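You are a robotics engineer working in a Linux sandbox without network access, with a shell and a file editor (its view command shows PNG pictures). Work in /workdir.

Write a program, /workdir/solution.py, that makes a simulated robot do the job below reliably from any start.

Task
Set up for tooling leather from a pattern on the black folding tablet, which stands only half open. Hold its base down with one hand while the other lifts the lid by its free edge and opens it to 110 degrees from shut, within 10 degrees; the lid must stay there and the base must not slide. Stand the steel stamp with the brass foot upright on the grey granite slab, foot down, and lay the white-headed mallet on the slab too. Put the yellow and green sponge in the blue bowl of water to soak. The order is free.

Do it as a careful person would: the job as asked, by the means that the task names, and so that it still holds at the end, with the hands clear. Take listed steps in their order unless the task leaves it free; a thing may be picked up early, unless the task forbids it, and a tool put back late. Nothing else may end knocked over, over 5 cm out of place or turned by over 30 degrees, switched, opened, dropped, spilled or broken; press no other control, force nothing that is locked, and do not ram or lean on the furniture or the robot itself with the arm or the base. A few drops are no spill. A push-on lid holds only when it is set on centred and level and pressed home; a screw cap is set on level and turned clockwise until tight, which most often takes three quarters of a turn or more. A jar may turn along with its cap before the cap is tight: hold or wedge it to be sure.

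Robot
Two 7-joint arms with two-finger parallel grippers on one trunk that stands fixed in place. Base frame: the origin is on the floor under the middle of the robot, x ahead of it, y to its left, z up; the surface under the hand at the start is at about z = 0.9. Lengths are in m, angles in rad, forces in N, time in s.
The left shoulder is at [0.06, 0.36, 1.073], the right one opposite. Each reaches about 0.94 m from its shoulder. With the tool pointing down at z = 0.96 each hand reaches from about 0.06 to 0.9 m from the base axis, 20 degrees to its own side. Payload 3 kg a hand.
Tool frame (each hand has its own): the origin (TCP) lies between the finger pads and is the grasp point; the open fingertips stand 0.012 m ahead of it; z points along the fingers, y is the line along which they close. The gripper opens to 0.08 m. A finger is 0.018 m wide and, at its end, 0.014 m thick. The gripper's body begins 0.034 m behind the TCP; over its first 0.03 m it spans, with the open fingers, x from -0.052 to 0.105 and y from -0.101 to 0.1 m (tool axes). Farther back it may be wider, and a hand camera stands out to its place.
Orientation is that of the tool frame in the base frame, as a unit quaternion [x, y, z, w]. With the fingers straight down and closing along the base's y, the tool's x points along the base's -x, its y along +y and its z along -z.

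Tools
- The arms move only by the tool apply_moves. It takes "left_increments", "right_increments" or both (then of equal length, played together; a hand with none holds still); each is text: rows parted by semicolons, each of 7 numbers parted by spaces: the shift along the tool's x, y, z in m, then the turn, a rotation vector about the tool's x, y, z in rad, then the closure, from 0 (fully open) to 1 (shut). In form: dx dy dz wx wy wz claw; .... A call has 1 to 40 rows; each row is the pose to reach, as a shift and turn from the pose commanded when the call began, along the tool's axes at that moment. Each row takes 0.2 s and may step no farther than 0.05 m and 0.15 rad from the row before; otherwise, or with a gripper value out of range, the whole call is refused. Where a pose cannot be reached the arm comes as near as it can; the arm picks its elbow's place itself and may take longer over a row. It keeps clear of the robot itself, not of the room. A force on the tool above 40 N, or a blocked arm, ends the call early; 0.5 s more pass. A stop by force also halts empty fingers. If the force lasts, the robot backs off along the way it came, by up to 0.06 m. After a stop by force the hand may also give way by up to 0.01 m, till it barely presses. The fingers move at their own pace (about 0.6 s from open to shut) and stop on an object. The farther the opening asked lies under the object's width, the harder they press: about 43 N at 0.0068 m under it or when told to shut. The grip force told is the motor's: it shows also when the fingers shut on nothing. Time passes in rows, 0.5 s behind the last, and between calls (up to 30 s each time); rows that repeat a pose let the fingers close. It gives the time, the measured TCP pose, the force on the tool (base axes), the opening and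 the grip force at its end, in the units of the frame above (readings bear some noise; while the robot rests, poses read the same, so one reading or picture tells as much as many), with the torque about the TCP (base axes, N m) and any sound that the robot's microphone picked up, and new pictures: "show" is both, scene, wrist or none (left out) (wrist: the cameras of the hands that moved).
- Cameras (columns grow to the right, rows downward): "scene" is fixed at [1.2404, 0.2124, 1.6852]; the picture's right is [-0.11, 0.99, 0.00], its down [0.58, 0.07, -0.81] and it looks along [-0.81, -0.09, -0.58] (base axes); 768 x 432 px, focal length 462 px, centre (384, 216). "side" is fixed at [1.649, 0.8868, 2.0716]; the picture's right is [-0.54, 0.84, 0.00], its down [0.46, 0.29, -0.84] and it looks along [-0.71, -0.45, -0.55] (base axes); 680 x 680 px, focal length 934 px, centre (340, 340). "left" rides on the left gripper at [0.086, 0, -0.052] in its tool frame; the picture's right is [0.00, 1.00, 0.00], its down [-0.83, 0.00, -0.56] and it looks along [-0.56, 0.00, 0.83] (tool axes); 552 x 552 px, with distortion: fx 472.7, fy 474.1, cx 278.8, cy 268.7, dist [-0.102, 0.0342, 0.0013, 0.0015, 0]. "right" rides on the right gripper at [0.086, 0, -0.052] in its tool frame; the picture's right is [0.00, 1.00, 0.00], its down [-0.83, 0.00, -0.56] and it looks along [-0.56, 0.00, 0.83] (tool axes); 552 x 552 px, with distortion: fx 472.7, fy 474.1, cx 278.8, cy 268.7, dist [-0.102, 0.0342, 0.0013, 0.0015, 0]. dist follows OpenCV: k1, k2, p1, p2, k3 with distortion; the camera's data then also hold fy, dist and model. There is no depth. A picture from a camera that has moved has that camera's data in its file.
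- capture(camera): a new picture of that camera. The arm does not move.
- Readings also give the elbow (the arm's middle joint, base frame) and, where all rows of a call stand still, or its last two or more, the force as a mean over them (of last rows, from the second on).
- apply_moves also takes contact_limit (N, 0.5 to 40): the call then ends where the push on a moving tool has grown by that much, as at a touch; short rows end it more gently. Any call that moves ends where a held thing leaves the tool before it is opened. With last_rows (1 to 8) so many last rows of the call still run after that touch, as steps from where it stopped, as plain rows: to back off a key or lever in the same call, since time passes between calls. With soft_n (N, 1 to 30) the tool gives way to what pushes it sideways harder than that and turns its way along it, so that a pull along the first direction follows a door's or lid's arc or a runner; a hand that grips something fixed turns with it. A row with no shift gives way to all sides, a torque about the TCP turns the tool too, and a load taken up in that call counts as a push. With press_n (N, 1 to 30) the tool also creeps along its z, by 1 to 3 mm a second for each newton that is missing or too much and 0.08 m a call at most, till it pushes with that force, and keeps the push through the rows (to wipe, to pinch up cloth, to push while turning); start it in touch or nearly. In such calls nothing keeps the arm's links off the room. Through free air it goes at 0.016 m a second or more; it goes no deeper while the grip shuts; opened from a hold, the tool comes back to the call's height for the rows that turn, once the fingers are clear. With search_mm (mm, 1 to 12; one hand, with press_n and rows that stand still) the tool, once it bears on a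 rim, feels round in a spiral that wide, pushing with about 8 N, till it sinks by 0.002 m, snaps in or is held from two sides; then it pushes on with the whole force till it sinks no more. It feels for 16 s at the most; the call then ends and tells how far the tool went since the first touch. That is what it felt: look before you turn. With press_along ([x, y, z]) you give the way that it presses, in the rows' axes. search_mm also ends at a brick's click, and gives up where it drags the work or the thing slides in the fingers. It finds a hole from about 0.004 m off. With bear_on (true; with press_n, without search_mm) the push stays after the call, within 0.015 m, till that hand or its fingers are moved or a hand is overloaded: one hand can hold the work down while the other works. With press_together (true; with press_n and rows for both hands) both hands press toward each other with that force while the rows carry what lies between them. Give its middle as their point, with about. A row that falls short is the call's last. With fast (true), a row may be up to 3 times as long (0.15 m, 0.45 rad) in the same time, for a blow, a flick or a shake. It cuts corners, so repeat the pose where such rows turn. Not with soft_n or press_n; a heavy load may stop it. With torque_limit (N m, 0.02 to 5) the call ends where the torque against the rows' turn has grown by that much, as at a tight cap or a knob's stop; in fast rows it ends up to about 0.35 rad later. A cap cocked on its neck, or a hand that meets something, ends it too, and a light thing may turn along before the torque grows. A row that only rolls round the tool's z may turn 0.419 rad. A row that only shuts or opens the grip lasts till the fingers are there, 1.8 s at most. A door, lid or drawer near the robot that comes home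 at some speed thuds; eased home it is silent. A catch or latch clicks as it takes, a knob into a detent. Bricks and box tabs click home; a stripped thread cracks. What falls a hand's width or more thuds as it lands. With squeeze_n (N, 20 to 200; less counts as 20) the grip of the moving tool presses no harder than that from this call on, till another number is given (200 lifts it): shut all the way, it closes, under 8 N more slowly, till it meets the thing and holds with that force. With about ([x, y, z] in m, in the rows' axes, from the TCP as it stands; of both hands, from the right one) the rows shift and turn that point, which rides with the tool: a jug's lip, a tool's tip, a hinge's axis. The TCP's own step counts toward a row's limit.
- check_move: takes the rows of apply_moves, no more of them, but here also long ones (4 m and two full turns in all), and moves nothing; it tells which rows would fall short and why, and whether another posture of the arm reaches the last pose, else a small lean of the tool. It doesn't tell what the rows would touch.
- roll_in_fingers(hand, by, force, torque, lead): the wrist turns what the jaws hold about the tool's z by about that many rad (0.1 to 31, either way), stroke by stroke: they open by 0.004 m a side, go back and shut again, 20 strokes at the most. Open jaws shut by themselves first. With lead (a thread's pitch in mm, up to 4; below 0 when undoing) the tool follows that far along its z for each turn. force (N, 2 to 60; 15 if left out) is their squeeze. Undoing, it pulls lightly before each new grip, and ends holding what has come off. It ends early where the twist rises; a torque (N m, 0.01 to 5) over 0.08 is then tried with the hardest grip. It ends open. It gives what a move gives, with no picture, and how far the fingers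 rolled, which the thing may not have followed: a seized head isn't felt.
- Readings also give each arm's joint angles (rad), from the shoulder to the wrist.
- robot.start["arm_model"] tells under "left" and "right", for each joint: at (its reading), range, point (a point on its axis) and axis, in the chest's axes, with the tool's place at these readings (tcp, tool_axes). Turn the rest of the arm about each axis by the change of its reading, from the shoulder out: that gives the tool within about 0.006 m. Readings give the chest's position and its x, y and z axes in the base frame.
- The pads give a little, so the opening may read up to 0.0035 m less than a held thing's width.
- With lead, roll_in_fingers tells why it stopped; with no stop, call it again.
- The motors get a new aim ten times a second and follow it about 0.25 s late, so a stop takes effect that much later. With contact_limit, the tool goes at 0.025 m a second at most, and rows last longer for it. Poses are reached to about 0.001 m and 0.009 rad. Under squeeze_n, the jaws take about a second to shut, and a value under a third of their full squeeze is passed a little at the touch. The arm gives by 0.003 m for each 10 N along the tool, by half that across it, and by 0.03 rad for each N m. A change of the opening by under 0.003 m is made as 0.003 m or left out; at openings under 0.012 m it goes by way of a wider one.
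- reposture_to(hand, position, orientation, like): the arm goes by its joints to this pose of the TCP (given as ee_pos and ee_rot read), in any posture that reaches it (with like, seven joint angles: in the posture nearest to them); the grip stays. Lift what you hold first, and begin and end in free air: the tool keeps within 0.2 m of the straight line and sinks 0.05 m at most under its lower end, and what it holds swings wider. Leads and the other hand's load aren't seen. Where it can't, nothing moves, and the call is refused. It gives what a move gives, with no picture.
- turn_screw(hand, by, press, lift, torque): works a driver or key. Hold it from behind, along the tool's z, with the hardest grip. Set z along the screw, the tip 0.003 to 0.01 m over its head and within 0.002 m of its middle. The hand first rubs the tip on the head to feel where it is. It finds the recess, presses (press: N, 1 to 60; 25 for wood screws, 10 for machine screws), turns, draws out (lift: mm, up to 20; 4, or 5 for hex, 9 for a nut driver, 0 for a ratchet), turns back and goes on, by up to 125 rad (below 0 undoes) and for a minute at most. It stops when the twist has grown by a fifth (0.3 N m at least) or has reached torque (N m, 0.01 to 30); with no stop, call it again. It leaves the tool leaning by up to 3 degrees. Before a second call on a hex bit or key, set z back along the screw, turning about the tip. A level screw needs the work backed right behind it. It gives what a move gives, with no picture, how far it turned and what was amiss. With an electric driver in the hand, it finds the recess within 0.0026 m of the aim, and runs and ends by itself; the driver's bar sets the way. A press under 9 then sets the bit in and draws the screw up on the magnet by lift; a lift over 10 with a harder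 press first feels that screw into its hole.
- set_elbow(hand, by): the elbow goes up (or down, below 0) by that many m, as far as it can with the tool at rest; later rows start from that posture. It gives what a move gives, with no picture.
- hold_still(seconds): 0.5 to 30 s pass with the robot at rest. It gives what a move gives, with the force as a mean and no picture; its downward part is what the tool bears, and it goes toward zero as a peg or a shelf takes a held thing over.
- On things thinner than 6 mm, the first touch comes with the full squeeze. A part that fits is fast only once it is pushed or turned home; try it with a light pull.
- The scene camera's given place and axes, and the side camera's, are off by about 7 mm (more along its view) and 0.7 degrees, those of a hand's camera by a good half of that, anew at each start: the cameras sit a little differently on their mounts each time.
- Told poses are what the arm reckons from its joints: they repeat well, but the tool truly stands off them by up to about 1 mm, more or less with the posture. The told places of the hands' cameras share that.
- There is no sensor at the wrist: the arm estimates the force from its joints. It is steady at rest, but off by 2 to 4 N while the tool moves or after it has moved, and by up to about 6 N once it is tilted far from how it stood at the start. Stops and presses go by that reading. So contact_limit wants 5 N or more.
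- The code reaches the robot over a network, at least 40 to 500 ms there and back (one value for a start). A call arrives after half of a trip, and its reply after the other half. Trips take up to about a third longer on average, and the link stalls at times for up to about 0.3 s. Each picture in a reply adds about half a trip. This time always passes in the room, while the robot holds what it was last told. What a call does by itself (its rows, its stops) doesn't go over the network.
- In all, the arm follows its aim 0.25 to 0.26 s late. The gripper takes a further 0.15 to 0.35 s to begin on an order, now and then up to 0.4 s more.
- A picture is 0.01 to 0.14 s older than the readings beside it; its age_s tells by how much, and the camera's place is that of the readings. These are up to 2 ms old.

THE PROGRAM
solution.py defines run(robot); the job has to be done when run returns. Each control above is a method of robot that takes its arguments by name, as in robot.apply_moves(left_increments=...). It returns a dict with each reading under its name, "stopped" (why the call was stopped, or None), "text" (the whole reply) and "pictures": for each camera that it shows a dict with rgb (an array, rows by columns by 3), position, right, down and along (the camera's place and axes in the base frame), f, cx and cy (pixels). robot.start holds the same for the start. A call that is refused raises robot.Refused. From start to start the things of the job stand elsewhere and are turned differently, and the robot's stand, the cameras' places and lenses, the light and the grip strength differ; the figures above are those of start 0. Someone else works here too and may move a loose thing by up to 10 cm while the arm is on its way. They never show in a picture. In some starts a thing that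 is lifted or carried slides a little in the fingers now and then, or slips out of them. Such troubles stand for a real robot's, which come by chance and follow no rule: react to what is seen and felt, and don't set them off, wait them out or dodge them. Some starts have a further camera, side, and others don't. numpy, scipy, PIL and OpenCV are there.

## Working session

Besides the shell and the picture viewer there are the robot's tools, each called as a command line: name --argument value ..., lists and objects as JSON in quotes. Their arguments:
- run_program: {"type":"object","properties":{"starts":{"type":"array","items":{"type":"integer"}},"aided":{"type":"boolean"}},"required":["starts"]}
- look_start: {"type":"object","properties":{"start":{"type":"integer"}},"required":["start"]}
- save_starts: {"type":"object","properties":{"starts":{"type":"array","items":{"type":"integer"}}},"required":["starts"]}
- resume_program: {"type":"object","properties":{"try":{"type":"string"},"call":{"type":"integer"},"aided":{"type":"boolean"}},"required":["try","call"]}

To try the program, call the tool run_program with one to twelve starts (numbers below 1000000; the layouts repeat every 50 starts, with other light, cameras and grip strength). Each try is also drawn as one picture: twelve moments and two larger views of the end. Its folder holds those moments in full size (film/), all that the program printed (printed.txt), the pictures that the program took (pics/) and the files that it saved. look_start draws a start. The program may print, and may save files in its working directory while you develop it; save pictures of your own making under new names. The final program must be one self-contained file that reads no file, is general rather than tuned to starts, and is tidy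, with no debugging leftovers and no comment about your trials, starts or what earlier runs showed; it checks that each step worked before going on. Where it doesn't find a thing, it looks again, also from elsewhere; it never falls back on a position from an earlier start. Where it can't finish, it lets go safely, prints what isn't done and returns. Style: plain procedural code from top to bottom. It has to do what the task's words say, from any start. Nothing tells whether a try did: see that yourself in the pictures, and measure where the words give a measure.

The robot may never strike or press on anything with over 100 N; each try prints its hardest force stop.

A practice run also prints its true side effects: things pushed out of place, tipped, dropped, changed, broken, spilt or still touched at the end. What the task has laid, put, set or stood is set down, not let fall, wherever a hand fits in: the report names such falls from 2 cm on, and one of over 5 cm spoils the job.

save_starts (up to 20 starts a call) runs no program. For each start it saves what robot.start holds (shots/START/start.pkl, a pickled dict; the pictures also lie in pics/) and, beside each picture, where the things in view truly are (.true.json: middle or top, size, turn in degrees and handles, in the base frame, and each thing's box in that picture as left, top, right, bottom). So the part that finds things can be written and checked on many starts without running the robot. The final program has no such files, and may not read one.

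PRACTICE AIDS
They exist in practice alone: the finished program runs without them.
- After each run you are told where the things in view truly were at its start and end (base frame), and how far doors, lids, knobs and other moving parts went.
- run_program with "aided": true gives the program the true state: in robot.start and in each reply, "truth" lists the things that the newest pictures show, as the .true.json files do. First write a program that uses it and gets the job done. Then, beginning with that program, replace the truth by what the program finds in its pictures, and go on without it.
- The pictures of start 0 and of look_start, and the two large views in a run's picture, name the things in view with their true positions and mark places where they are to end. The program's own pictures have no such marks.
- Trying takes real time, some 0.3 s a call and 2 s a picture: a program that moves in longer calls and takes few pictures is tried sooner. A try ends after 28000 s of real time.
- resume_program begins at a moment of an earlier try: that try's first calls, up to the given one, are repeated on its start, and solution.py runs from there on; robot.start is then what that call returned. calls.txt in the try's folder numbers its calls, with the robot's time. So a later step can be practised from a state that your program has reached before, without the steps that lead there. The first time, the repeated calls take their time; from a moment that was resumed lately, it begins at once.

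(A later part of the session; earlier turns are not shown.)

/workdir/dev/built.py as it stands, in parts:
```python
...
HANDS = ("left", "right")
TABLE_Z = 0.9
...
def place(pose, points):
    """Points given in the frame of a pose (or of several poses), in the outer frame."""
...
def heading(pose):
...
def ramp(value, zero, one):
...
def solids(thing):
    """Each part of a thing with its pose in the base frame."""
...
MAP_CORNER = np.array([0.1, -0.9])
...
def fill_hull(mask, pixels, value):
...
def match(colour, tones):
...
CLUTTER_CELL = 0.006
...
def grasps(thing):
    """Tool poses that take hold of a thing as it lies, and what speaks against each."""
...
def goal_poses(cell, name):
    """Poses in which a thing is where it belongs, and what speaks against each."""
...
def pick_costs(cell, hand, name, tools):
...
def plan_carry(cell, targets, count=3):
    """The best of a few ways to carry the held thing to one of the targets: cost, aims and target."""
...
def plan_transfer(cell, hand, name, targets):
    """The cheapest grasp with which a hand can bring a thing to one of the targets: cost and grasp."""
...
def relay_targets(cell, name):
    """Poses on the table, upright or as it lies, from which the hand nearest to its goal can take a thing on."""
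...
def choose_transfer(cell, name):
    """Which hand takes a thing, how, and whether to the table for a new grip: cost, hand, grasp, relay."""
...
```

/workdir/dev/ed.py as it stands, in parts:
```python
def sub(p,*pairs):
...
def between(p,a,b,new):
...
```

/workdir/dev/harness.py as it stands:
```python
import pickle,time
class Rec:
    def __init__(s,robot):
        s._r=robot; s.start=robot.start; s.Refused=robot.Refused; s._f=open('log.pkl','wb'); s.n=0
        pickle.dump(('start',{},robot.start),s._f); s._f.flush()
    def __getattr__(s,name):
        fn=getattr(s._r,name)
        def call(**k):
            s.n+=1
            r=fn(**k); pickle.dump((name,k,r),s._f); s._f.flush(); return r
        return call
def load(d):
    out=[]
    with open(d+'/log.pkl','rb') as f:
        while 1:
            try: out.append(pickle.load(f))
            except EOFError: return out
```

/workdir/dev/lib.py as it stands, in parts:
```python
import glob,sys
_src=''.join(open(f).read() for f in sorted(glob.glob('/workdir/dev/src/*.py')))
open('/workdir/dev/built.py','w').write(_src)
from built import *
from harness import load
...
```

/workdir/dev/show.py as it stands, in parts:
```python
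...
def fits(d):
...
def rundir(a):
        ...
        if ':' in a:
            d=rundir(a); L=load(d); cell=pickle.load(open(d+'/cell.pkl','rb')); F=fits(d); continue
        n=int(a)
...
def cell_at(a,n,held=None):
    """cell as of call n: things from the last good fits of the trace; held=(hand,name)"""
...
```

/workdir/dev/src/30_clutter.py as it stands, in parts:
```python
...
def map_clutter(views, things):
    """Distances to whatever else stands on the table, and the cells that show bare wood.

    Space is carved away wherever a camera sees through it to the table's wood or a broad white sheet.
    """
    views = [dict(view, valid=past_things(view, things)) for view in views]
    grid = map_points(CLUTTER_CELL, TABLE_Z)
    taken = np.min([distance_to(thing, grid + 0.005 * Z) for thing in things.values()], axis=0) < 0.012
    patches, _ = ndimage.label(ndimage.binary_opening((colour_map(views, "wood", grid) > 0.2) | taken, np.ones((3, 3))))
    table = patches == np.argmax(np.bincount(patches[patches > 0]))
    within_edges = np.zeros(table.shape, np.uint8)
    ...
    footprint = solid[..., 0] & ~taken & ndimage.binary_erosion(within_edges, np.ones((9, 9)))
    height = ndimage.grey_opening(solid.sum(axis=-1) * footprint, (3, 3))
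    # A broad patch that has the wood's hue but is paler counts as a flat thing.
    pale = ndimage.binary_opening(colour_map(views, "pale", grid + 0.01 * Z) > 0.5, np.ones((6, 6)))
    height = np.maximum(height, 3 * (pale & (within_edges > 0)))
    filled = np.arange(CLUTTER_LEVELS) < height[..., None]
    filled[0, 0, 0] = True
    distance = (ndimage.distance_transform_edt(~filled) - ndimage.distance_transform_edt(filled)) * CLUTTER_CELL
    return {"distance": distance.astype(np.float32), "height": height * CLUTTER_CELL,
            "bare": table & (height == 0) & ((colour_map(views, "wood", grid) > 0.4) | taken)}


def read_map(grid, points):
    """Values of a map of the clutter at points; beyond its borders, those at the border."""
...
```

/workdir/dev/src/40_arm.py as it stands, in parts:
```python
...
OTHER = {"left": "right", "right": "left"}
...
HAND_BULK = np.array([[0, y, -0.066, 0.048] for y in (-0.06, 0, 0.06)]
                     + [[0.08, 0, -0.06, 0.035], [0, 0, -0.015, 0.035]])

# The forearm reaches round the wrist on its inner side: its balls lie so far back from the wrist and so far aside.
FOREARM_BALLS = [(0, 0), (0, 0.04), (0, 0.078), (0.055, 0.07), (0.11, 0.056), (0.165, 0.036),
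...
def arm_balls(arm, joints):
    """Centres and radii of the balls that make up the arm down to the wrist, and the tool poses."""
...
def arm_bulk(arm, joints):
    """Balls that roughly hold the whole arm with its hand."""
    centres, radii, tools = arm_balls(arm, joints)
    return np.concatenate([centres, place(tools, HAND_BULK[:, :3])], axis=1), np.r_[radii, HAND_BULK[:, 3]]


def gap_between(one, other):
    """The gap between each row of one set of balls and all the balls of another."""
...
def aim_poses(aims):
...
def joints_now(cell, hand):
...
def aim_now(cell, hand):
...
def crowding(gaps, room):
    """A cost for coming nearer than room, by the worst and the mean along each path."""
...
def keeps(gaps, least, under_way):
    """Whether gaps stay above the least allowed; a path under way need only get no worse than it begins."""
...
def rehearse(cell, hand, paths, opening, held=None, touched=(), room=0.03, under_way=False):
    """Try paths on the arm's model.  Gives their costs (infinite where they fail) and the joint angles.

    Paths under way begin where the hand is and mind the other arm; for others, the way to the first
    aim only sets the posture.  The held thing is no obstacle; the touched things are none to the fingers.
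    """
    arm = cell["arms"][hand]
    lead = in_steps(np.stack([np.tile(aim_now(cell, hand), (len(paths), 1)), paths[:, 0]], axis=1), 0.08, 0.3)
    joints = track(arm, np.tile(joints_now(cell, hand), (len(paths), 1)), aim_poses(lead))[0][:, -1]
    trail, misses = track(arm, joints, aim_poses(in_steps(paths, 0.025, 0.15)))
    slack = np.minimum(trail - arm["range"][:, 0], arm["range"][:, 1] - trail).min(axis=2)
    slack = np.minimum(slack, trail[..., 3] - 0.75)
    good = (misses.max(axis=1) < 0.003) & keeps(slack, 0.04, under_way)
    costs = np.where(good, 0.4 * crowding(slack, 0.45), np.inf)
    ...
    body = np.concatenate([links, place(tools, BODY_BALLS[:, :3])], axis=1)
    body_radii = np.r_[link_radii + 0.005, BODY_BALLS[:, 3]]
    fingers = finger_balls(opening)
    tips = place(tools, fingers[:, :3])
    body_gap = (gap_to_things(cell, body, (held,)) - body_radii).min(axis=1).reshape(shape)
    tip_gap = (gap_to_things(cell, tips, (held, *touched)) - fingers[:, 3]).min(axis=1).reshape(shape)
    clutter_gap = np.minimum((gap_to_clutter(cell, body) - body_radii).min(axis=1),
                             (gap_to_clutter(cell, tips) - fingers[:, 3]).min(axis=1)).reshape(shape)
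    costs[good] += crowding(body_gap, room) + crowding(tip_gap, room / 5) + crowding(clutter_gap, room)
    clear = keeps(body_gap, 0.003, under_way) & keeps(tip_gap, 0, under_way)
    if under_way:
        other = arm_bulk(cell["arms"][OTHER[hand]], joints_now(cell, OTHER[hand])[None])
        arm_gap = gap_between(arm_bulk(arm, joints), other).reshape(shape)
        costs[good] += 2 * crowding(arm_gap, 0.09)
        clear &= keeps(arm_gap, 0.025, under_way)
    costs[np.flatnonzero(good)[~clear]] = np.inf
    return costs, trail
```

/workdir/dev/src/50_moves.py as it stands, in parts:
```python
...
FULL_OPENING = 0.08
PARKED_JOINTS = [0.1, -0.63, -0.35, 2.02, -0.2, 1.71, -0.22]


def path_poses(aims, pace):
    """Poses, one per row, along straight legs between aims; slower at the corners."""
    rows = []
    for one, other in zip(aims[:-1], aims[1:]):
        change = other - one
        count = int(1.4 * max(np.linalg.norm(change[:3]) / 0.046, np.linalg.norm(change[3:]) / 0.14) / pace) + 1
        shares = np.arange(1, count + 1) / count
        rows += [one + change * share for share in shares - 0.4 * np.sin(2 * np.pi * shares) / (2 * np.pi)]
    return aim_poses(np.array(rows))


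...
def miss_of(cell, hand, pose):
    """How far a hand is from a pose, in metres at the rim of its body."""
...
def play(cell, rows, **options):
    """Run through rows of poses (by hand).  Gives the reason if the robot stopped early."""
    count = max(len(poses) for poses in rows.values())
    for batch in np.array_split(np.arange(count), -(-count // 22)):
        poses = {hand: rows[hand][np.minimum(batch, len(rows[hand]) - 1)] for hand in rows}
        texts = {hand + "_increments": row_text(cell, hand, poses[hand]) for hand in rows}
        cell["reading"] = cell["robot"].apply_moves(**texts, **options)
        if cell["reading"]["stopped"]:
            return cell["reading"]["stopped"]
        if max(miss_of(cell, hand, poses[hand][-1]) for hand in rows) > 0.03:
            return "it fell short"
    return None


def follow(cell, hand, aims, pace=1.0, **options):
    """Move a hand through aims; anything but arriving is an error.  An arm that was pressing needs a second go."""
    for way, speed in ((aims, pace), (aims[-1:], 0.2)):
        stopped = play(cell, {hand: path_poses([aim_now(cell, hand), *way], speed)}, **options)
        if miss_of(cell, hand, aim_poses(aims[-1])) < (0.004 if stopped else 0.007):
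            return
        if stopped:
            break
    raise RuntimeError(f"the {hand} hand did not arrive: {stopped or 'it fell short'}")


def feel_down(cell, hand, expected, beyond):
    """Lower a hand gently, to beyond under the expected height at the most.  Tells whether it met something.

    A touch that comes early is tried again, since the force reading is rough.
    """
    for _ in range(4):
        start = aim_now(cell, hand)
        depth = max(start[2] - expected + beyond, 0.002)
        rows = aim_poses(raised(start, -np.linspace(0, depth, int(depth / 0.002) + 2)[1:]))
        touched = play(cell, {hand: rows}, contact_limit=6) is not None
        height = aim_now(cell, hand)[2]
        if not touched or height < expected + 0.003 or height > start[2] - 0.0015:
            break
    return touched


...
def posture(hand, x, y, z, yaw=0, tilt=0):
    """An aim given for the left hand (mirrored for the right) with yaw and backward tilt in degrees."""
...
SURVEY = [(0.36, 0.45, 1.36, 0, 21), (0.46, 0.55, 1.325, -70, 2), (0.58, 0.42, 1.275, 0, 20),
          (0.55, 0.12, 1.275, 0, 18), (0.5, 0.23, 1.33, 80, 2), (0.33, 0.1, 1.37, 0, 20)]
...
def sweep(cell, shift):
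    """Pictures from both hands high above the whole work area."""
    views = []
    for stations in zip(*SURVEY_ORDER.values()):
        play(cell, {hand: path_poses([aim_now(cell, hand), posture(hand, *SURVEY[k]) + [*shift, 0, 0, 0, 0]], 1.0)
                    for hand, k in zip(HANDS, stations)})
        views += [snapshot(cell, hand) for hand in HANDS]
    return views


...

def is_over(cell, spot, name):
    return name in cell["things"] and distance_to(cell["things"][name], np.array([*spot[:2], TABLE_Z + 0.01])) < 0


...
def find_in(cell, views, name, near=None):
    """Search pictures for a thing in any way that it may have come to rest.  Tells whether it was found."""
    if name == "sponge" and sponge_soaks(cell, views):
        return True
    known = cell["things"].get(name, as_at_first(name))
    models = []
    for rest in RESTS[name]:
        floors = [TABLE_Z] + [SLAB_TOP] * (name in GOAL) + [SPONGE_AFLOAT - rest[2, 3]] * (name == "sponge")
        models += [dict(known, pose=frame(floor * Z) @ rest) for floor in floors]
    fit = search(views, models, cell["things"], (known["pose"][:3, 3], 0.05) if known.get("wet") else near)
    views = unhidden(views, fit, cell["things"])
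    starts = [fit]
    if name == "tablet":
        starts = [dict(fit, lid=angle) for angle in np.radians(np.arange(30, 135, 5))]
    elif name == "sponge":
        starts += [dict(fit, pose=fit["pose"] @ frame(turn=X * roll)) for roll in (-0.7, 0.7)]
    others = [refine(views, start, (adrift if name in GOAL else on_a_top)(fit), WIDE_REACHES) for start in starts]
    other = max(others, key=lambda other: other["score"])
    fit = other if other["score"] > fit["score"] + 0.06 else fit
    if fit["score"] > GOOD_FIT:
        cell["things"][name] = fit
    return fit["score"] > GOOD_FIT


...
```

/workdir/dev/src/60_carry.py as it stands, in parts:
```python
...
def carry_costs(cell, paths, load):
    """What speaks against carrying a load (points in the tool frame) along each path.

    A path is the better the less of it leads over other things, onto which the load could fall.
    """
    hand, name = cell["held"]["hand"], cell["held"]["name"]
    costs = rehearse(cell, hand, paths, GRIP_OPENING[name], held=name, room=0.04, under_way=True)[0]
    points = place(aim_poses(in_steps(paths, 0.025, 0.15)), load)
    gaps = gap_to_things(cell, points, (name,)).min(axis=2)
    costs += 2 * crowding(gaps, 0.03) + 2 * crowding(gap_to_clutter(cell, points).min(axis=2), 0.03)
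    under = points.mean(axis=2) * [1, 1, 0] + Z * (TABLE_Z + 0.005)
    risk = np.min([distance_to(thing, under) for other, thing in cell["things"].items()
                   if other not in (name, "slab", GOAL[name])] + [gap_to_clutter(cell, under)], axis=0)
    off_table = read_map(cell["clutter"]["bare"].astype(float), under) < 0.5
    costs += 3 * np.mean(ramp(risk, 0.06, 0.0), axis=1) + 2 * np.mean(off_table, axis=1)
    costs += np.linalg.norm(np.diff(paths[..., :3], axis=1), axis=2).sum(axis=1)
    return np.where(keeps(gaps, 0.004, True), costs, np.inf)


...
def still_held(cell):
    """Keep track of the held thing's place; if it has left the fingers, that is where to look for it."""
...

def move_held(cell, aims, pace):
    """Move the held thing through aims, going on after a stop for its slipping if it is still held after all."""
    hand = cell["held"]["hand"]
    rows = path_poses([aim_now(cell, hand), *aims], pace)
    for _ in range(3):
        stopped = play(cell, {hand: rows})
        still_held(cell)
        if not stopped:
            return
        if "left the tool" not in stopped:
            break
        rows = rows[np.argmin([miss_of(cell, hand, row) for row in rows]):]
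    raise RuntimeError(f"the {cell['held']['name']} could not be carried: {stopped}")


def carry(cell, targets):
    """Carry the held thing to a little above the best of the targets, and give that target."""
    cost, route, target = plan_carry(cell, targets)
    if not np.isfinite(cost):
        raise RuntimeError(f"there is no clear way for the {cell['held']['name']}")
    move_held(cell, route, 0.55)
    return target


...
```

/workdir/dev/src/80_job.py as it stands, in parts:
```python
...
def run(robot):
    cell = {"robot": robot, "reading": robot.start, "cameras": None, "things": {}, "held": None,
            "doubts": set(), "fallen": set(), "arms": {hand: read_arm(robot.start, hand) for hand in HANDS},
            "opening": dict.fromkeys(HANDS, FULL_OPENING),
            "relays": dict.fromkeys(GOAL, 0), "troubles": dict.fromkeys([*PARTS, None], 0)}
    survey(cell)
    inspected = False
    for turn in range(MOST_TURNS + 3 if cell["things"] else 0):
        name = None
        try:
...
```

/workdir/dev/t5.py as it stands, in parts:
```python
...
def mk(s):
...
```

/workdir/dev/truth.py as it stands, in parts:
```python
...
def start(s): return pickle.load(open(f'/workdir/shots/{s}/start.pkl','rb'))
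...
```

```bash
cd /workdir/dev; python res.py 24; grep -n -A48 ">transfer.*sponge" ../runs/024_start77/trace.txt | cut -c1-170 | head -60
```

```text
75 mar@33 stl@65 spRr@99 spl@131 LID@163 insp@188 MB 473 cpu 31.25
76 maRr@33 mal@66 str@95 spr@128 LID@164 insp@192 MB 473 cpu 41.14
77 mar@34 stl@66 spl@99 !the sponge could not be carried: it fell sho@114 LID@171 spRl@196 !the sponge is no longer where it was')@200 insp@247 MB 474 cpu 48.35
78 maRr@34 mal@66 stl@97 spr@128 LID@162 insp@189 MB 473 cpu 35.96
79 mal@34 str@66 spr@99 LID@134 insp@159 MB 474 cpu 28.61
80 maRr@34 mal@68 stl@99 spRr@129 spl@162 LID@194 insp@219 MB 473 cpu 37.10
81 mal@34 stl@66 spRr@96 spl@127 LID@160 insp@189 MB 473 cpu 29.78
82 maRr@34 mal@65 stl@96 spr@129 LID@162 insp@187 MB 472 cpu 33.71
80:>transfer #99 t=186.3  sponge [left,P[0.0, 0.0, 0.013][180.0, 0.0, 0.0],False]
81-  >pick #99 t=186.3  left sponge P[0.0, 0.0, 0.013][180.0, 0.0, 0.0]
82-    >travel #99 t=186.3  left [0.31, -0.37, 1.009, 0.0, -0.0, -1.194]
83-      <follow #101 None l [0.3114, -0.37, 1.0088] F[-0.2, 1.2, 3.7] w0.08 g0.0 
84-    <refine #103 <sponge 0.95 P[0.312, -0.37, 0.916][0.0, 0.0, 110.5]>  
85-    <follow #104 None l [0.3118, -0.37, 0.9691] F[3.0, -0.6, 1.7] w0.08 g0.0 
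86-    <refine #106 <sponge 0.87 P[0.3123, -0.3704, 0.916][0.0, 0.0, 110.5]>  
87-    <follow #107 None l [0.3128, -0.3701, 0.9288] F[0.3, -0.1, 2.4] w0.08 g0.0 
88-      <set_opening #108 0.0388 l [0.3125, -0.3704, 0.9296] F[0.0, 0.1, 4.4] w0.0388 g6.5 
89-    <close_on #109 True  
90-      <refine #111 <sponge 0.60 P[0.3126, -0.3694, 0.9174][-0.1, 0.0, 110.4]>  
91-    <seen_in_hand #111 [P[0.0009, 0.0005, 0.0122][180.0, 0.0, 0.0],0.5972]  
92-  >look_in_hand #112 t=215.4 
93-      <refine #114 <sponge 0.56 P[0.3129, -0.3701, 0.9361][-0.0, 0.0, 110.4]>  
94-    <seen_in_hand #114 [P[0.0, 0.0006, 0.0178][180.0, 0.0, 0.0],0.5644]  
95-  >carry #114 t=216.6  [A(12, 4, 4),A(12,)]
96-  !carry RuntimeError('the sponge could not be carried: it fell short')
97-!transfer RuntimeError('the sponge could not be carried: it fell short')
98->get_clear #115 t=223.8 
99-  >put_aside #115 t=223.8 
100-    >carry #115 t=223.8  [A(200, 4, 4),A(200,)]
101-    !carry RuntimeError('the sponge could not be carried: it fell short')
102-    <feel_down #117 True l [0.2121, -0.2548, 1.0626] F[0.6, -0.4, 1.8] w0.0386 g5.9 
103-    >let_go #117 t=228.0 
104-      <set_opening #118 0.0736 l [0.2122, -0.2548, 1.0625] F[1.0, -0.6, 2.3] w0.0736 g0.1 
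105-      <follow #119 None l [0.2123, -0.2546, 1.0725] F[0.1, -0.4, -0.9] w0.0736 g0.0 
106-      <set_opening #120 0.0796 l [0.2123, -0.2545, 1.0725] F[0.1, -0.3, -0.8] w0.0796 g0.1 
107-      <follow #121 None l [0.2138, -0.2541, 1.1227] F[1.0, -1.1, 0.0] w0.0796 g0.0 
108-        <set_opening #122 0.0366 l [0.214, -0.254, 1.1225] F[1.0, -1.0, 0.0] w0.0366 g0.0 
109-        <set_opening #124 0.0796 l [0.214, -0.254, 1.1225] F[1.0, -1.0, 0.1] w0.0796 g0.1 
110-      <close_on #124 False  
111-  <follow #126 None l [0.3791, 0.5206, 1.3021] F[1.9, 0.8, -1.1] w0.0796 g0.1 
112->find_again #126 t=248.7  sponge right
113-  >travel #126 t=248.7  right [0.113, -0.324, 1.25, 0.0, 0.0, 0.602]
114-    <follow #127 None r [0.1127, -0.3237, 1.2501] F[-1.3, 0.6, -0.2] w0.0796 g0.1 
115-  >travel #129 t=253.6  right [0.104, -0.204, 1.25, 0.0, 0.0, -0.446]
116-    <follow #130 None r [0.104, -0.204, 1.2502] F[-2.0, 0.0, -0.8] w0.0796 g0.1 
117-  >travel #132 t=259.1  right [0.221, -0.375, 1.25, 0.0, 0.0, 1.649]
118-    <follow #134 None r [0.2207, -0.3758, 1.2498] F[-1.3, 0.7, 0.1] w0.0796 g0.1 
119-  <sponge_soaks #136 False  
120-  <search #136 <sponge 0.08 P[0.2065, -0.4527, 0.942][54.9, 88.0, 88.0]>  
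121-  <refine #136 <sponge 0.05 P[0.2093, -0.4578, 0.9404][55.2, 86.0, 88.3]>  
122-  <refine #136 <sponge 0.06 P[0.1905, -0.4554, 0.9416][37.1, 47.6, 109.7]>  
123-  <refine #136 <sponge 0.07 P[0.2185, -0.4445, 0.9201][55.2, 99.0, 74.0]>  
124-  <follow #137 None r [0.3801, -0.5197, 1.2997] F[-2.0, 1.7, -0.9] w0.0796 g0.0 
125-  <sponge_soaks #167 False  
126-  <search #167 <sponge 0.39 P[0.7717, 0.6053, 0.916][-0.0, -0.0, -177.5]>  
127-  <refine #167 <sponge 0.69 P[0.7664, 0.6152, 0.8996][-49.0, -5.5, -149.3]>  
128-  <refine #167 <sponge 0.53 P[0.772, 0.6167, 0.919][-8.2, 49.6, -147.8]>  
--
156:>transfer #196 t=381.9  sponge [left,P[0.0076, -0.0007, 0.0105][1.6, -144.3, -5.0],True]
157-  >pick #196 t=381.9  left sponge P[0.0076, -0.0007, 0.0105][1.6, -144.3, -5.0]
158-    >travel #196 t=381.9  left [0.766, 0.615, 0.993, 0.0, -0.0, -2.701]
159-      <follow #198 None l [0.7654, 0.6159, 0.9919] F[1.3, 0.0, 1.9] w0.08 g0.0 
160-    <refine #200 <sponge 0.15 P[0.7641, 0.6102, 0.8996][-53.3, 1.7, -164.6]>  
161-  !pick RuntimeError('the sponge is no longer where it was')
162-!transfer RuntimeError('the sponge is no longer where it was')
163->get_clear #200 t=395.8 
164-  <follow #202 None l [0.3796, 0.5202, 1.3002] F[1.3, 0.2, 0.7] w0.08 g0.0 
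165->find_again #202 t=405.4  sponge left
```

View /workdir/runs/024_start77/film.png

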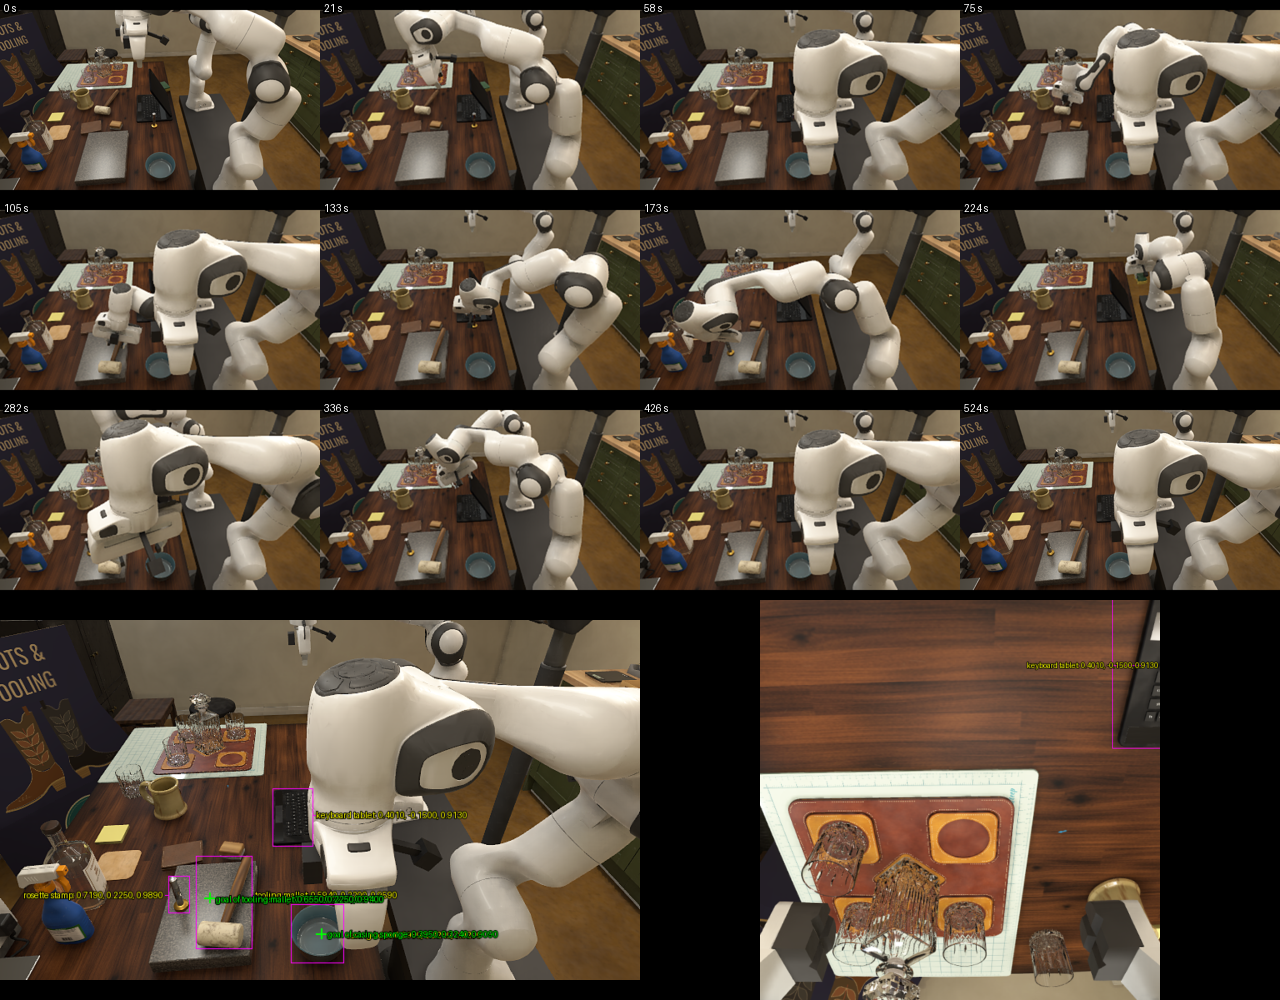

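```bash
cd /workdir/dev; python calls.py 24:77 112 118 | cut -c1-260; python - <<'P'
from show import *
L=load(rundir('24:77'))
for n in (115,116,117): print(n, L[n][2]['text'][:420].replace('\n',' | '))
cell=pickle.load(open(rundir('24:77')+'/cell.pkl','rb'))
for h in HANDS: print(cell['arms'][h]['points'][:2])
b=cell['clutter']['bare']; print('bare x from',MAP_CORNER[0]+np.argmax(b.sum(1)>20)*CLUTTER_CELL)
print(L[0][2].keys())
P
sed -n 1,40p show.py
```

```text
112 apply 215.4 {'left_increments': 4} [0.3122, -0.3703, 0.9537] F[0.6, 0.9, 0.2] w0.0386 g6.4 q[0.94, 0.94, 0.52, 1.03, -0.44, 1.27, 0.19] 
113 hold_ 216.6 {'seconds': 0.5} 
114 cap left []
115 apply 223.8 {'left_increments': 18} [0.2115, -0.2568, 1.0649] F[0.5, -0.2, -0.4] w0.0386 g6.3 q[0.66, 0.35, 0.76, 1.73, -0.22, 1.15, 0.05] 
116 apply 226.9 {'left_increments': 14} [0.2122, -0.2547, 1.0625] F[0.5, -0.4, 1.8] w0.0386 g6.3 q[0.65, 0.35, 0.76, 1.74, -0.22, 1.15, 0.04] 
117 apply 228.0 {'left_increments': 19, 'contact_limit': 6} [0.2121, -0.2548, 1.0626] F[0.6, -0.4, 1.8] w0.0386 g5.9 q[0.65, 0.35, 0.76, 1.74, -0.22, 1.15, 0.04] 
118 apply 229.7 {'left_increments': 3} [0.2122, -0.2548, 1.0625] F[1.0, -0.6, 2.3] w0.0736 g0.1 q[0.65, 0.35, 0.76, 1.74, -0.22, 1.15, 0.04] 
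115 time: 223.8 | left_ee_pos: [0.2115, -0.2568, 1.0649] | left_ee_rot: [0.653, 0.757, -0.015, -0.007] | left_wrist_force: [0.5, -0.2, -0.4] | left_torque: [0.13, -0.09, 0.12] | left_gripper_width: 0.0386 | left_grip_force: 6.3 | left_joint angles: [0.656, 0.351, 0.757, 1.731, -0.223, 1.154, 0.047] | left_elbow: [0.1559, 0.215, 1.3492] | left hand out of reach, approached as far as the arm can: row 16 (row 16: the arm would meet the other
116 time: 226.9 | left_ee_pos: [0.2122, -0.2547, 1.0625] | left_ee_rot: [0.653, 0.757, -0.015, -0.008] | left_wrist_force: [0.5, -0.4, 1.8] | left_torque: [0.08, -0.09, 0.05] | left_gripper_width: 0.0386 | left_grip_force: 6.3 | left_joint angles: [0.651, 0.346, 0.757, 1.74, -0.222, 1.148, 0.045] | left_elbow: [0.1559, 0.2159, 1.3499] | left hand out of reach, approached as far as the arm can: row 2 (row 2: the arm would meet the other ar
117 time: 228.0 | left_ee_pos: [0.2121, -0.2548, 1.0626] | left_ee_rot: [0.653, 0.757, -0.015, -0.008] | left_wrist_force: [0.6, -0.4, 1.8] | left_torque: [0.08, -0.09, 0.04] | left_gripper_width: 0.0386 | left_grip_force: 5.9 | left_joint angles: [0.651, 0.346, 0.757, 1.74, -0.222, 1.148, 0.045] | left_elbow: [0.1559, 0.2159, 1.3499] | left hand out of reach, approached as far as the arm can: row 2 (row 2: the arm would meet the other ar
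[[0.0599 0.3599 1.0729]
 [0.0599 0.3599 1.0729]]
[[ 0.0599 -0.3601  1.0729]
 [ 0.0599 -0.3601  1.0729]]
bare x from 0.268
dict_keys(['stopped', 'text', 'time', 'left_ee_pos', 'left_ee_rot', 'left_wrist_force', 'left_torque', 'left_gripper_width', 'left_grip_force', 'left_joint angles', 'left_elbow', 'right_ee_pos', 'right_ee_rot', 'right_wrist_force', 'right_torque', 'right_gripper_width', 'right_grip_force', 'right_joint angles', 'right_elbow', 'chest position', 'chest axes', 'truth', 'pictures', 'arm_model'])
# show.py RUNDIR call [call...] : overlay the fits of the trace on the pictures taken at these calls (rgb + colour class)
from lib import *
import re,ast
def logview(L,cell,n):
    name,k,r=L[n]
    h=k['camera']; m=n-1
    while 'left_ee_pos' not in L[m][2]: m-=1
    return finish_view(told_view({**L[m][2],'pictures':r['pictures']},h),cell['cameras'][h])
def fits(d):
    out={}
    for l in open(d+'/trace.txt'):
        m=re.search(r'<(?:refine|search) #(\d+) <(\w+) ([-\d.]+) P(\[.*?\])(\[.*?\])(?: L([\d.]+))?>',l)
        if m:
            t={'name':m[2],'score':float(m[3]),'pose':frame(ast.literal_eval(m[4]),np.radians(ast.literal_eval(m[5])))}
            if m[6]: t['lid']=np.radians(float(m[6]))
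            out.setdefault(int(m[1]),[]).append(t)
    return out
def rundir(a):
    r,s=a.split(':'); return '/workdir/runs/%03d_start%s'%(int(r),s)
if __name__=='__main__':
    ims=[]; args=sys.argv[1:]; col=False
    for a in args:
        if a=='-c': col=True; continue
        if ':' in a:
            d=rundir(a); L=load(d); cell=pickle.load(open(d+'/cell.pkl','rb')); F=fits(d); continue
        n=int(a)
        while L[n][0]!='capture': n+=1
        v=logview(L,cell,n); T=F.get(n) or next((F[m] for m in range(n,n+9) if m in F),[])
        im=draw(v,T); cv2.putText(im,'%s %s'%(a,' '.join('%.2f'%t['score'] for t in T)),(5,20),0,0.6,(0,255,255),2); ims.append(im)
        if col and T:
            cs=list(dict.fromkeys(p['colour'] for _,p in solids(T[0]) if p['colour']))
            c=np.zeros_like(im)
            for i,x in enumerate(cs): c[...,[0,1][i%2]]=match(x,v['tones'])*255
            if len(cs)==1: c[...,1]=c[...,0]
            for t in T:
                for k,_,s,p,nn in outline(v,t):
                    for q in p: cv2.circle(c,tuple(np.round(q*8).astype(int)),10,(0,0,255),-1,cv2.LINE_AA,3)
            ims.append(c)
    cv2.imwrite('/workdir/dev/m.png',montage(ims,4 if len(ims)>6 or len(ims)==4 else 3,w=400 if len(ims)>6 or len(ims)==4 else 500))
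def cell_at(a,n,held=None):
```

```bash
cd /workdir/dev; cat t5.py; python t5.py 2>&1 | head -3; python - <<'P'
from ed import *
sub('30_clutter.py',('''    """Distances to whatever else stands on the table, and the cells that show bare wood.
''','''    """Distances to whatever else stands on the table and to its edge, and the cells that show bare wood.
'''),('''    return {"distance": distance.astype(np.float32), "height": height * CLUTTER_CELL,
''','''    return {"distance": distance.astype(np.float32),
            "to edge": ndimage.distance_transform_edt(within_edges) * CLUTTER_CELL,
'''))
sub('40_arm.py',('''    """Balls that roughly hold the whole arm with its hand."""
    centres, radii, tools = arm_balls(arm, joints)
    return np.concatenate([centres, place(tools, HAND_BULK[:, :3])], axis=1), np.r_[radii, HAND_BULK[:, 3]]
''','''    """Balls that roughly hold the whole arm with its hand and its pedestal."""
    centres, radii, tools = arm_balls(arm, joints)
    pedestal = np.tile(arm["points"][0] + PEDESTAL_BULK[:, :3], (len(joints), 1, 1))
    return (np.concatenate([centres, place(tools, HAND_BULK[:, :3]), pedestal], axis=1),
            np.r_[radii, HAND_BULK[:, 3], PEDESTAL_BULK[:, 3]])
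'''),('''                     + [[0.08, 0, -0.06, 0.035], [0, 0, -0.015, 0.035]])
''','''                     + [[0.08, 0, -0.06, 0.035], [0, 0, -0.015, 0.035]])
PEDESTAL_BULK = np.array([[0, 0, 0, 0.135], [0, 0, -0.15, 0.1]])      # from the shoulder, in the base's axes
'''),('''    Paths under way begin where the hand is and mind the other arm; for others, the way to the first
    aim only sets the posture.  The held thing is no obstacle; the touched things are none to the fingers.
''','''    Paths under way begin where the hand is; for others, the way to the first aim only sets the posture.
    The held thing is no obstacle; the touched things are none to the fingers.  Postures in which the arm
    has been stopped before are shunned.
'''),('''    costs[good] += crowding(body_gap, room) + crowding(tip_gap, room / 5) + crowding(clutter_gap, room)
    clear = keeps(body_gap, 0.003, under_way) & keeps(tip_gap, 0, under_way)
    if under_way:
        other = arm_bulk(cell["arms"][OTHER[hand]], joints_now(cell, OTHER[hand])[None])
        arm_gap = gap_between(arm_bulk(arm, joints), other).reshape(shape)
        costs[good] += 2 * crowding(arm_gap, 0.09)
        clear &= keeps(arm_gap, 0.025, under_way)
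''','''    other = arm_bulk(cell["arms"][OTHER[hand]], joints_now(cell, OTHER[hand])[None])
    arm_gap = gap_between(arm_bulk(arm, joints), other).reshape(shape)
    costs[good] += crowding(body_gap, room) + crowding(tip_gap, room / 5) + crowding(clutter_gap, room)
    costs[good] += 2 * crowding(arm_gap, 0.09)
    for snag in cell["snags"][hand]:
        costs += 5 * crowding(np.linalg.norm(trail - snag, axis=2), 0.8)
    clear = keeps(body_gap, 0.003, under_way) & keeps(tip_gap, 0, under_way) & keeps(arm_gap, 0.025, under_way)
'''))
sub('50_moves.py',('''PARKED_JOINTS = [0.1, -0.63, -0.35, 2.02, -0.2, 1.71, -0.22]


def path_poses(aims, pace):
    """Poses, one per row, along straight legs between aims; slower at the corners."""
    rows = []
''','''PARKED_JOINTS = [0.1, -0.63, -0.35, 2.02, -0.2, 1.71, -0.22]
FELL_SHORT = "it fell short"


def path_rows(cell, hand, aims, pace):
    """Aims, one per row, along straight legs from where a hand is through aims; slower at the corners."""
    aims, rows = [aim_now(cell, hand), *aims], []
'''),('''    return aim_poses(np.array(rows))
''','''    return np.array(rows)
'''),('''            return "it fell short"
''','''            return FELL_SHORT
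'''),('''        stopped = play(cell, {hand: path_poses([aim_now(cell, hand), *way], speed)}, **options)
''','''        stopped = play(cell, {hand: aim_poses(path_rows(cell, hand, way, speed))}, **options)
'''),('''    raise RuntimeError(f"the {hand} hand did not arrive: {stopped or 'it fell short'}")
''','''    if stopped in (None, FELL_SHORT):
        cell["snags"][hand].append(joints_now(cell, hand))
    raise RuntimeError(f"the {hand} hand did not arrive: {stopped or FELL_SHORT}")
'''),('''        touched = play(cell, {hand: rows}, contact_limit=6) is not None
        height = aim_now(cell, hand)[2]
        if not touched or height < expected + 0.003 or height > start[2] - 0.0015:
            break
    return touched
''','''        stopped = play(cell, {hand: rows}, contact_limit=6)
        if stopped == FELL_SHORT:
            raise RuntimeError(f"the {hand} hand cannot go down here")
        height = aim_now(cell, hand)[2]
        if not stopped or height < expected + 0.003 or height > start[2] - 0.0015:
            break
    return stopped is not None
'''),('''        play(cell, {hand: path_poses([aim_now(cell, hand), posture(hand, *SURVEY[k]) + [*shift, 0, 0, 0, 0]], 1.0)
''','''        play(cell, {hand: aim_poses(path_rows(cell, hand, [posture(hand, *SURVEY[k]) + [*shift, 0, 0, 0, 0]], 1.0))
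'''),('''    other = max(others, key=lambda other: other["score"])
''','''    other = max((other for other in others if lowest_of(other) > TABLE_Z - 0.01),
                key=lambda other: other["score"], default=fit)
'''),('''def is_over(cell, spot, name):
''','''def lowest_of(thing):
    return min(place(pose, piece["points"])[:, 2].min() for pose, piece in solids(thing))


def is_over(cell, spot, name):
'''))
sub('60_carry.py',('''    A path is the better the less of it leads over other things, onto which the load could fall.
''','''    The load could fall, so it stays over the table and is kept from leading over other things.
'''),('''    off_table = read_map(cell["clutter"]["bare"].astype(float), under) < 0.5
    costs += 3 * np.mean(ramp(risk, 0.06, 0.0), axis=1) + 2 * np.mean(off_table, axis=1)
''','''    not_bare = read_map(cell["clutter"]["bare"].astype(float), under) < 0.5
    to_edge = read_map(cell["clutter"]["to edge"], under)
    costs += np.mean(3 * ramp(risk, 0.06, 0.0) + 2 * not_bare + 2 * ramp(to_edge, 0.1, 0.0), axis=1)
'''),('''np.where(keeps(gaps, 0.004, True), costs, np.inf)''','''np.where(keeps(gaps, 0.004, True) & keeps(to_edge, 0.03, True), costs, np.inf)'''))
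between('60_carry.py','def move_held','def carry(cell, targets)','''def move_held(cell, aims, pace):
    """Move the held thing through aims, or back the way it came if the arm is stopped.

    After a stop for the thing's slipping, the move goes on if it is still held after all.
    """
    hand = cell["held"]["hand"]
    rows, reached = path_rows(cell, hand, aims, pace), 0
    for _ in range(3):
        stopped = play(cell, {hand: aim_poses(rows[reached:])})
        still_held(cell)
        if not stopped:
            return
        reached += np.argmin([miss_of(cell, hand, pose) for pose in aim_poses(rows[reached:])])
        if "left the tool" not in stopped:
            break
    cell["snags"][hand].append(joints_now(cell, hand))
    play(cell, {hand: aim_poses(path_rows(cell, hand, rows[reached::-1], 1.0))})
    still_held(cell)
    raise RuntimeError(f"the {cell['held']['name']} could not be carried: {stopped}")


''')
sub('80_job.py',('''            "opening": dict.fromkeys(HANDS, FULL_OPENING),
''','''            "opening": dict.fromkeys(HANDS, FULL_OPENING), "snags": {hand: [] for hand in HANDS},
'''))
P
grep -n '"height"\|path_poses' src/*.py footer.py t5.py show.py; sed -n 40,60p show.py
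```

```text
# offline planning on all layouts (truth things + shifted clutter of start 0)
from lib import *
import built
T0,C0=pickle.load(open('scene_%d.pkl'%4,'rb')); slab0=true_thing('slab',truth(4))['pose'][:3,3]
def mk(s):
    d=truth(s); st=dict(start(s)); T={n:true_thing(n,d) for n in PARTS}
    sh=np.round((T['slab']['pose'][:3,3]-slab0)[:2]/CLUTTER_CELL).astype(int)
    C={k:ndimage.shift(v.astype(np.float32),[*sh,0][:v.ndim],order=0,mode='nearest').astype(v.dtype) for k,v in C0.items()}
    cell={"reading":st,"things":T,"clutter":C,"held":None,"doubts":set(),"fallen":set(),"arms":{h:read_arm(st,h) for h in HANDS},"opening":dict.fromkeys(HANDS,0.08),"relays":dict.fromkeys(GOAL,0),"troubles":dict.fromkeys(PARTS,0)}
    for h in HANDS:
        g=aim_poses(posture(h,0.38,0.52,1.3)); q=track(cell['arms'][h],np.array([PARKED_JOINTS]),np.array([[g,g,g]]))[0][0,-1]
        st[h+'_joint angles']=q.tolist(); st[h+'_ee_pos']=g[:3,3].tolist(); st[h+'_ee_rot']=[0,1,0,0]
    return cell
if __name__=='__main__':
  for s in range(int(sys.argv[1]),int(sys.argv[2])):
    try: cell=mk(s)
    except KeyError as e: print(s,'missing',e); continue
    out=[]
    for n in GOAL:
        t=time.time(); c,h,g,r=choose_transfer(cell,n); out.append('%s %.1f%s%s(%d)'%(n[:2],c,h[0],'R' if r else '',time.time()-t))
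    for n in GOAL: cell['things'].pop(n)
    P=plan_opening(cell) if len(sys.argv)>3 else (0,)
    print(s,*out,'ta %.1f'%P[0],P[1][0] if len(P)>1 else '',end=' | ',flush=True)
Traceback (most recent call last):
  File "/workdir/dev/t5.py", line 15, in <module>
    for s in range(int(sys.argv[1]),int(sys.argv[2])):
footer.py:59:    hand = cell['held']['hand']; poses = path_poses([aim_now(cell, hand), *aims], pace); k = max(int(len(poses) * _inj[1]), 5); _inj = None
def cell_at(a,n,held=None):
    """cell as of call n: things from the last good fits of the trace; held=(hand,name)"""
    d=rundir(a); L=load(d); cell=pickle.load(open(d+'/cell.pkl','rb')); T={}
    for m,fs in sorted(fits(d).items()):
        if m<=n:
            for t in fs:
                if t['score']>0.45: T[t['name']]=t
    while 'left_ee_pos' not in L[n][2]: n-=1
    for h in HANDS: cell['arms'][h]['side']=SIDE[h]
    cell.update(things=T,reading=L[n][2],doubts=set(),fallen=set(),held=None,relays=dict.fromkeys(GOAL,0),troubles=dict.fromkeys([*PARTS,None],0),opening={h:L[n][2][h+'_gripper_width'] for h in HANDS})
    if held:
        h,nm=held; seat=np.linalg.inv(tool_pose(cell['reading'],h))@T[nm]['pose']
        cell['held']={'hand':h,'name':nm,'seat':seat,'seen':seat,'score':0.5}
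    return cell,L
```

```bash
cd /workdir/dev; python - <<'P'
s=open('footer.py').read()
s=s.replace("path_poses([aim_now(cell, hand), *aims], pace)","aim_poses(path_rows(cell, hand, aims, pace))"); open('footer.py','w').write(s)
s=open('lib.py').read()
s+='''
def upgrade(cell):
    cell.setdefault('snags',{h:[] for h in HANDS}); C=cell['clutter']
    if 'to edge' not in C:
        w=np.zeros(C['bare'].shape,np.uint8); fill_hull(w,cv2.boxPoints(cv2.minAreaRect(np.argwhere(C['bare'])[:,::-1].astype(np.int32))),1)
        C['to edge']=ndimage.distance_transform_edt(w)*CLUTTER_CELL
    return cell
'''
s=s.replace("glob.glob('/workdir/dev/src/*.py')","glob.glob(__import__('os').environ.get('SRC','/workdir/dev/src')+'/*.py')")
s=s.replace("open('/workdir/dev/built.py','w').write(_src)\nfrom built import *","exec(compile(_src,'built.py','exec'))\nif 'SRC' not in __import__('os').environ: open('/workdir/dev/built.py','w').write(_src)")
open('lib.py','w').write(s)
s=open('t5.py').read(); s=s.replace("    return cell\n","    return upgrade(cell)\n").replace("import built\n",""); open('t5.py','w').write(s)
s=open('show.py').read(); s=s.replace("    return cell,L","    return upgrade(cell),L"); open('show.py','w').write(s)
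P
cat > t9.py <<'P'
from show import *
cell,L=cell_at('24:77',99)
cell['things']['sponge']=fits(rundir('24:77'))[103][0]
print(choose_transfer(cell,'sponge')[::3],choose_transfer(cell,'sponge')[1])
cell,L=cell_at('24:77',114,('left','sponge'))
c,r,t=plan_carry(cell,goal_poses(cell,'sponge')); print(c,r)
cell,L=cell_at('24:77',115)
print('gap at stop',gap_between(arm_bulk(cell['arms']['left'],joints_now(cell,'left')[None]),arm_bulk(cell['arms']['right'],joints_now(cell,'right')[None])))
P
python t9.py; SRC=/workdir/dev/src_bak1 python t9.py
(SRC=/workdir/dev/src_bak1 OMP_NUM_THREADS=1 python t5.py 0 50 x > o1.txt 2>&1 &) ; (OMP_NUM_THREADS=1 python t5.py 0 50 x > o2.txt 2>&1 &); sleep 500; wc o1.txt o2.txt
```

```text
(np.float64(4.030446427432397), False) right
inf None
gap at stop [-0.0364]
(np.float64(3.2694447467813568), False) left
2.820619260428671 [[ 0.3124 -0.3703  1.0638 -0.     -0.     -1.2154]
 [ 0.1357 -0.1715  1.0638 -0.026   0.0596 -1.5941]
 [ 0.2698  0.0944  1.0638 -0.0677  0.1549 -2.2001]
 [ 0.3996  0.3255  1.0638 -0.1041  0.2383 -2.7303]]
gap at stop [0.1065]
   0  550 2383 o1.txt
   0  550 2388 o2.txt
   0 1100 4771 total
```

```bash
cd /workdir/dev; python - <<'P'
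import re
a=[re.sub(r'\(\d+\)','',x).split() for x in open('o1.txt').read().split('|') if x.strip()]
b=[re.sub(r'\(\d+\)','',x).split() for x in open('o2.txt').read().split('|') if x.strip()]
print(len(a),len(b))
for x,y in zip(a,b):
    d=[]
    for k in (2,4,6):
        m,n=re.match(r'([\d.]+|inf)(\w*)',x[k]),re.match(r'([\d.]+|inf)(\w*)',y[k])
        if m[2]!=n[2] or abs(float(m[1])-float(n[1]))>0.7: d.append(f'{x[k-1]} {x[k]}->{y[k]}')
    if x[9:]!=y[9:] or abs(float(x[8])-float(y[8]))>0.5: d.append(f'ta {x[8:]}->{y[8:]}')
    if d: print(x[0],*d,sep='  ')
print(max((float(re.match(r'[\d.]+|inf',y[k])[0]),y[0],y[k-1]) for y in b for k in (2,4,6,8)))
P
```

```text
50 50
0  sp 4.1l->5.9rR
1  sp 2.6r->5.7rR
5  sp 3.8l->infl
8  sp 3.7r->4.4rR
22  sp 2.2r->4.6rR
26  sp 3.3r->5.3rR
27  sp 3.3l->4.0r
29  st 1.3r->1.9lTraceback (most recent call last):
  File "<stdin>", line 9, in <module>
TypeError: 'NoneType' object is not subscriptable
```

```bash
cd /workdir/dev; cat > cmp.py <<'P'
import re
a=[re.sub(r'\(\d+\)','',x).split() for x in open('o1.txt').read().split('|') if x.strip()]
b=[re.sub(r'\(\d+\)','',x).split() for x in open('o2.txt').read().split('|') if x.strip()]
for x,y in zip(a,b):
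    d=[]
    for k in (2,4,6):
        m,n=re.match(r'(-?[\d.]+|inf)(\w*)',x[k]),re.match(r'(-?[\d.]+|inf)(\w*)',y[k])
        if m[2]!=n[2] or abs(float(m[1])-float(n[1]))>0.7: d.append(f'{x[k-1]} {x[k]}->{y[k]}')
    if x[9:]!=y[9:] or abs(float(x[8])-float(y[8]))>0.5: d.append(f'ta {x[8:]}->{y[8:]}')
    if d: print(x[0],*d,sep='  ')
print(sorted((float(re.match(r'-?[\d.]+|inf',y[k])[0]),y[0],y[k-1]) for y in b for k in (2,4,6,8))[-8:])
P
python cmp.py; python - <<'P'
from t5 import *
cell=mk(5)
for n,t in cell['things'].items(): print(n,t['pose'][:3,3],np.degrees(heading(t['pose'])).round(),read_map(cell['clutter']['to edge'],t['pose'][None,:3,3]))
tg=relay_targets(cell,'sponge'); print(len(tg[0]),tg[0][:5,:3,3],tg[1][:5])
for h in HANDS:
    tools,c=grasps(cell['things']['sponge']); pc=pick_costs(cell,h,'sponge',tools); print(h,np.sort(pc)[:4], plan_transfer(cell,h,'sponge',tg)[0])
P
```

```text
0  sp 4.1l->5.9rR
1  sp 2.6r->5.7rR
5  sp 3.8l->infl
8  sp 3.7r->4.4rR
22  sp 2.2r->4.6rR
26  sp 3.3r->5.3rR
27  sp 3.3l->4.0r
29  st 1.3r->1.9l
37  sp 2.0r->3.0r
40  sp 4.2l->3.7rR
41  sp 2.8r->4.9r
43  ta ['3.1', 'r']->['4.4', 'l']
[(5.1, '7', 'sp'), (5.3, '26', 'sp'), (5.7, '1', 'sp'), (5.9, '0', 'sp'), (8.2, '44', 'sp'), (9.8, '15', 'ma'), (11.8, '21', 'ma'), (inf, '5', 'sp')]
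tablet [ 0.35 -0.1   0.9 ] 0.0 [0.166]
slab [0.605 0.275 0.9  ] -90.0 [0.421]
bowl [0.361 0.141 0.9  ] 96.0 [0.177]
sponge [ 0.307 -0.347  0.916] 94.0 [0.123]
mallet [ 0.6014 -0.2436  0.925 ] 107.0 [0.4174]
stamp [0.474 0.077 0.9  ] -76.0 [0.29]
100 [[ 0.67  -0.     0.916]
 [ 0.7   -0.     0.916]
 [ 0.7   -0.     0.916]
 [ 0.67  -0.     0.916]
 [ 0.67  -0.03   0.916]] [1.1308 1.1441 1.1569 1.1709 1.1778]
left [inf inf inf inf] inf
right [inf inf inf inf] inf
```

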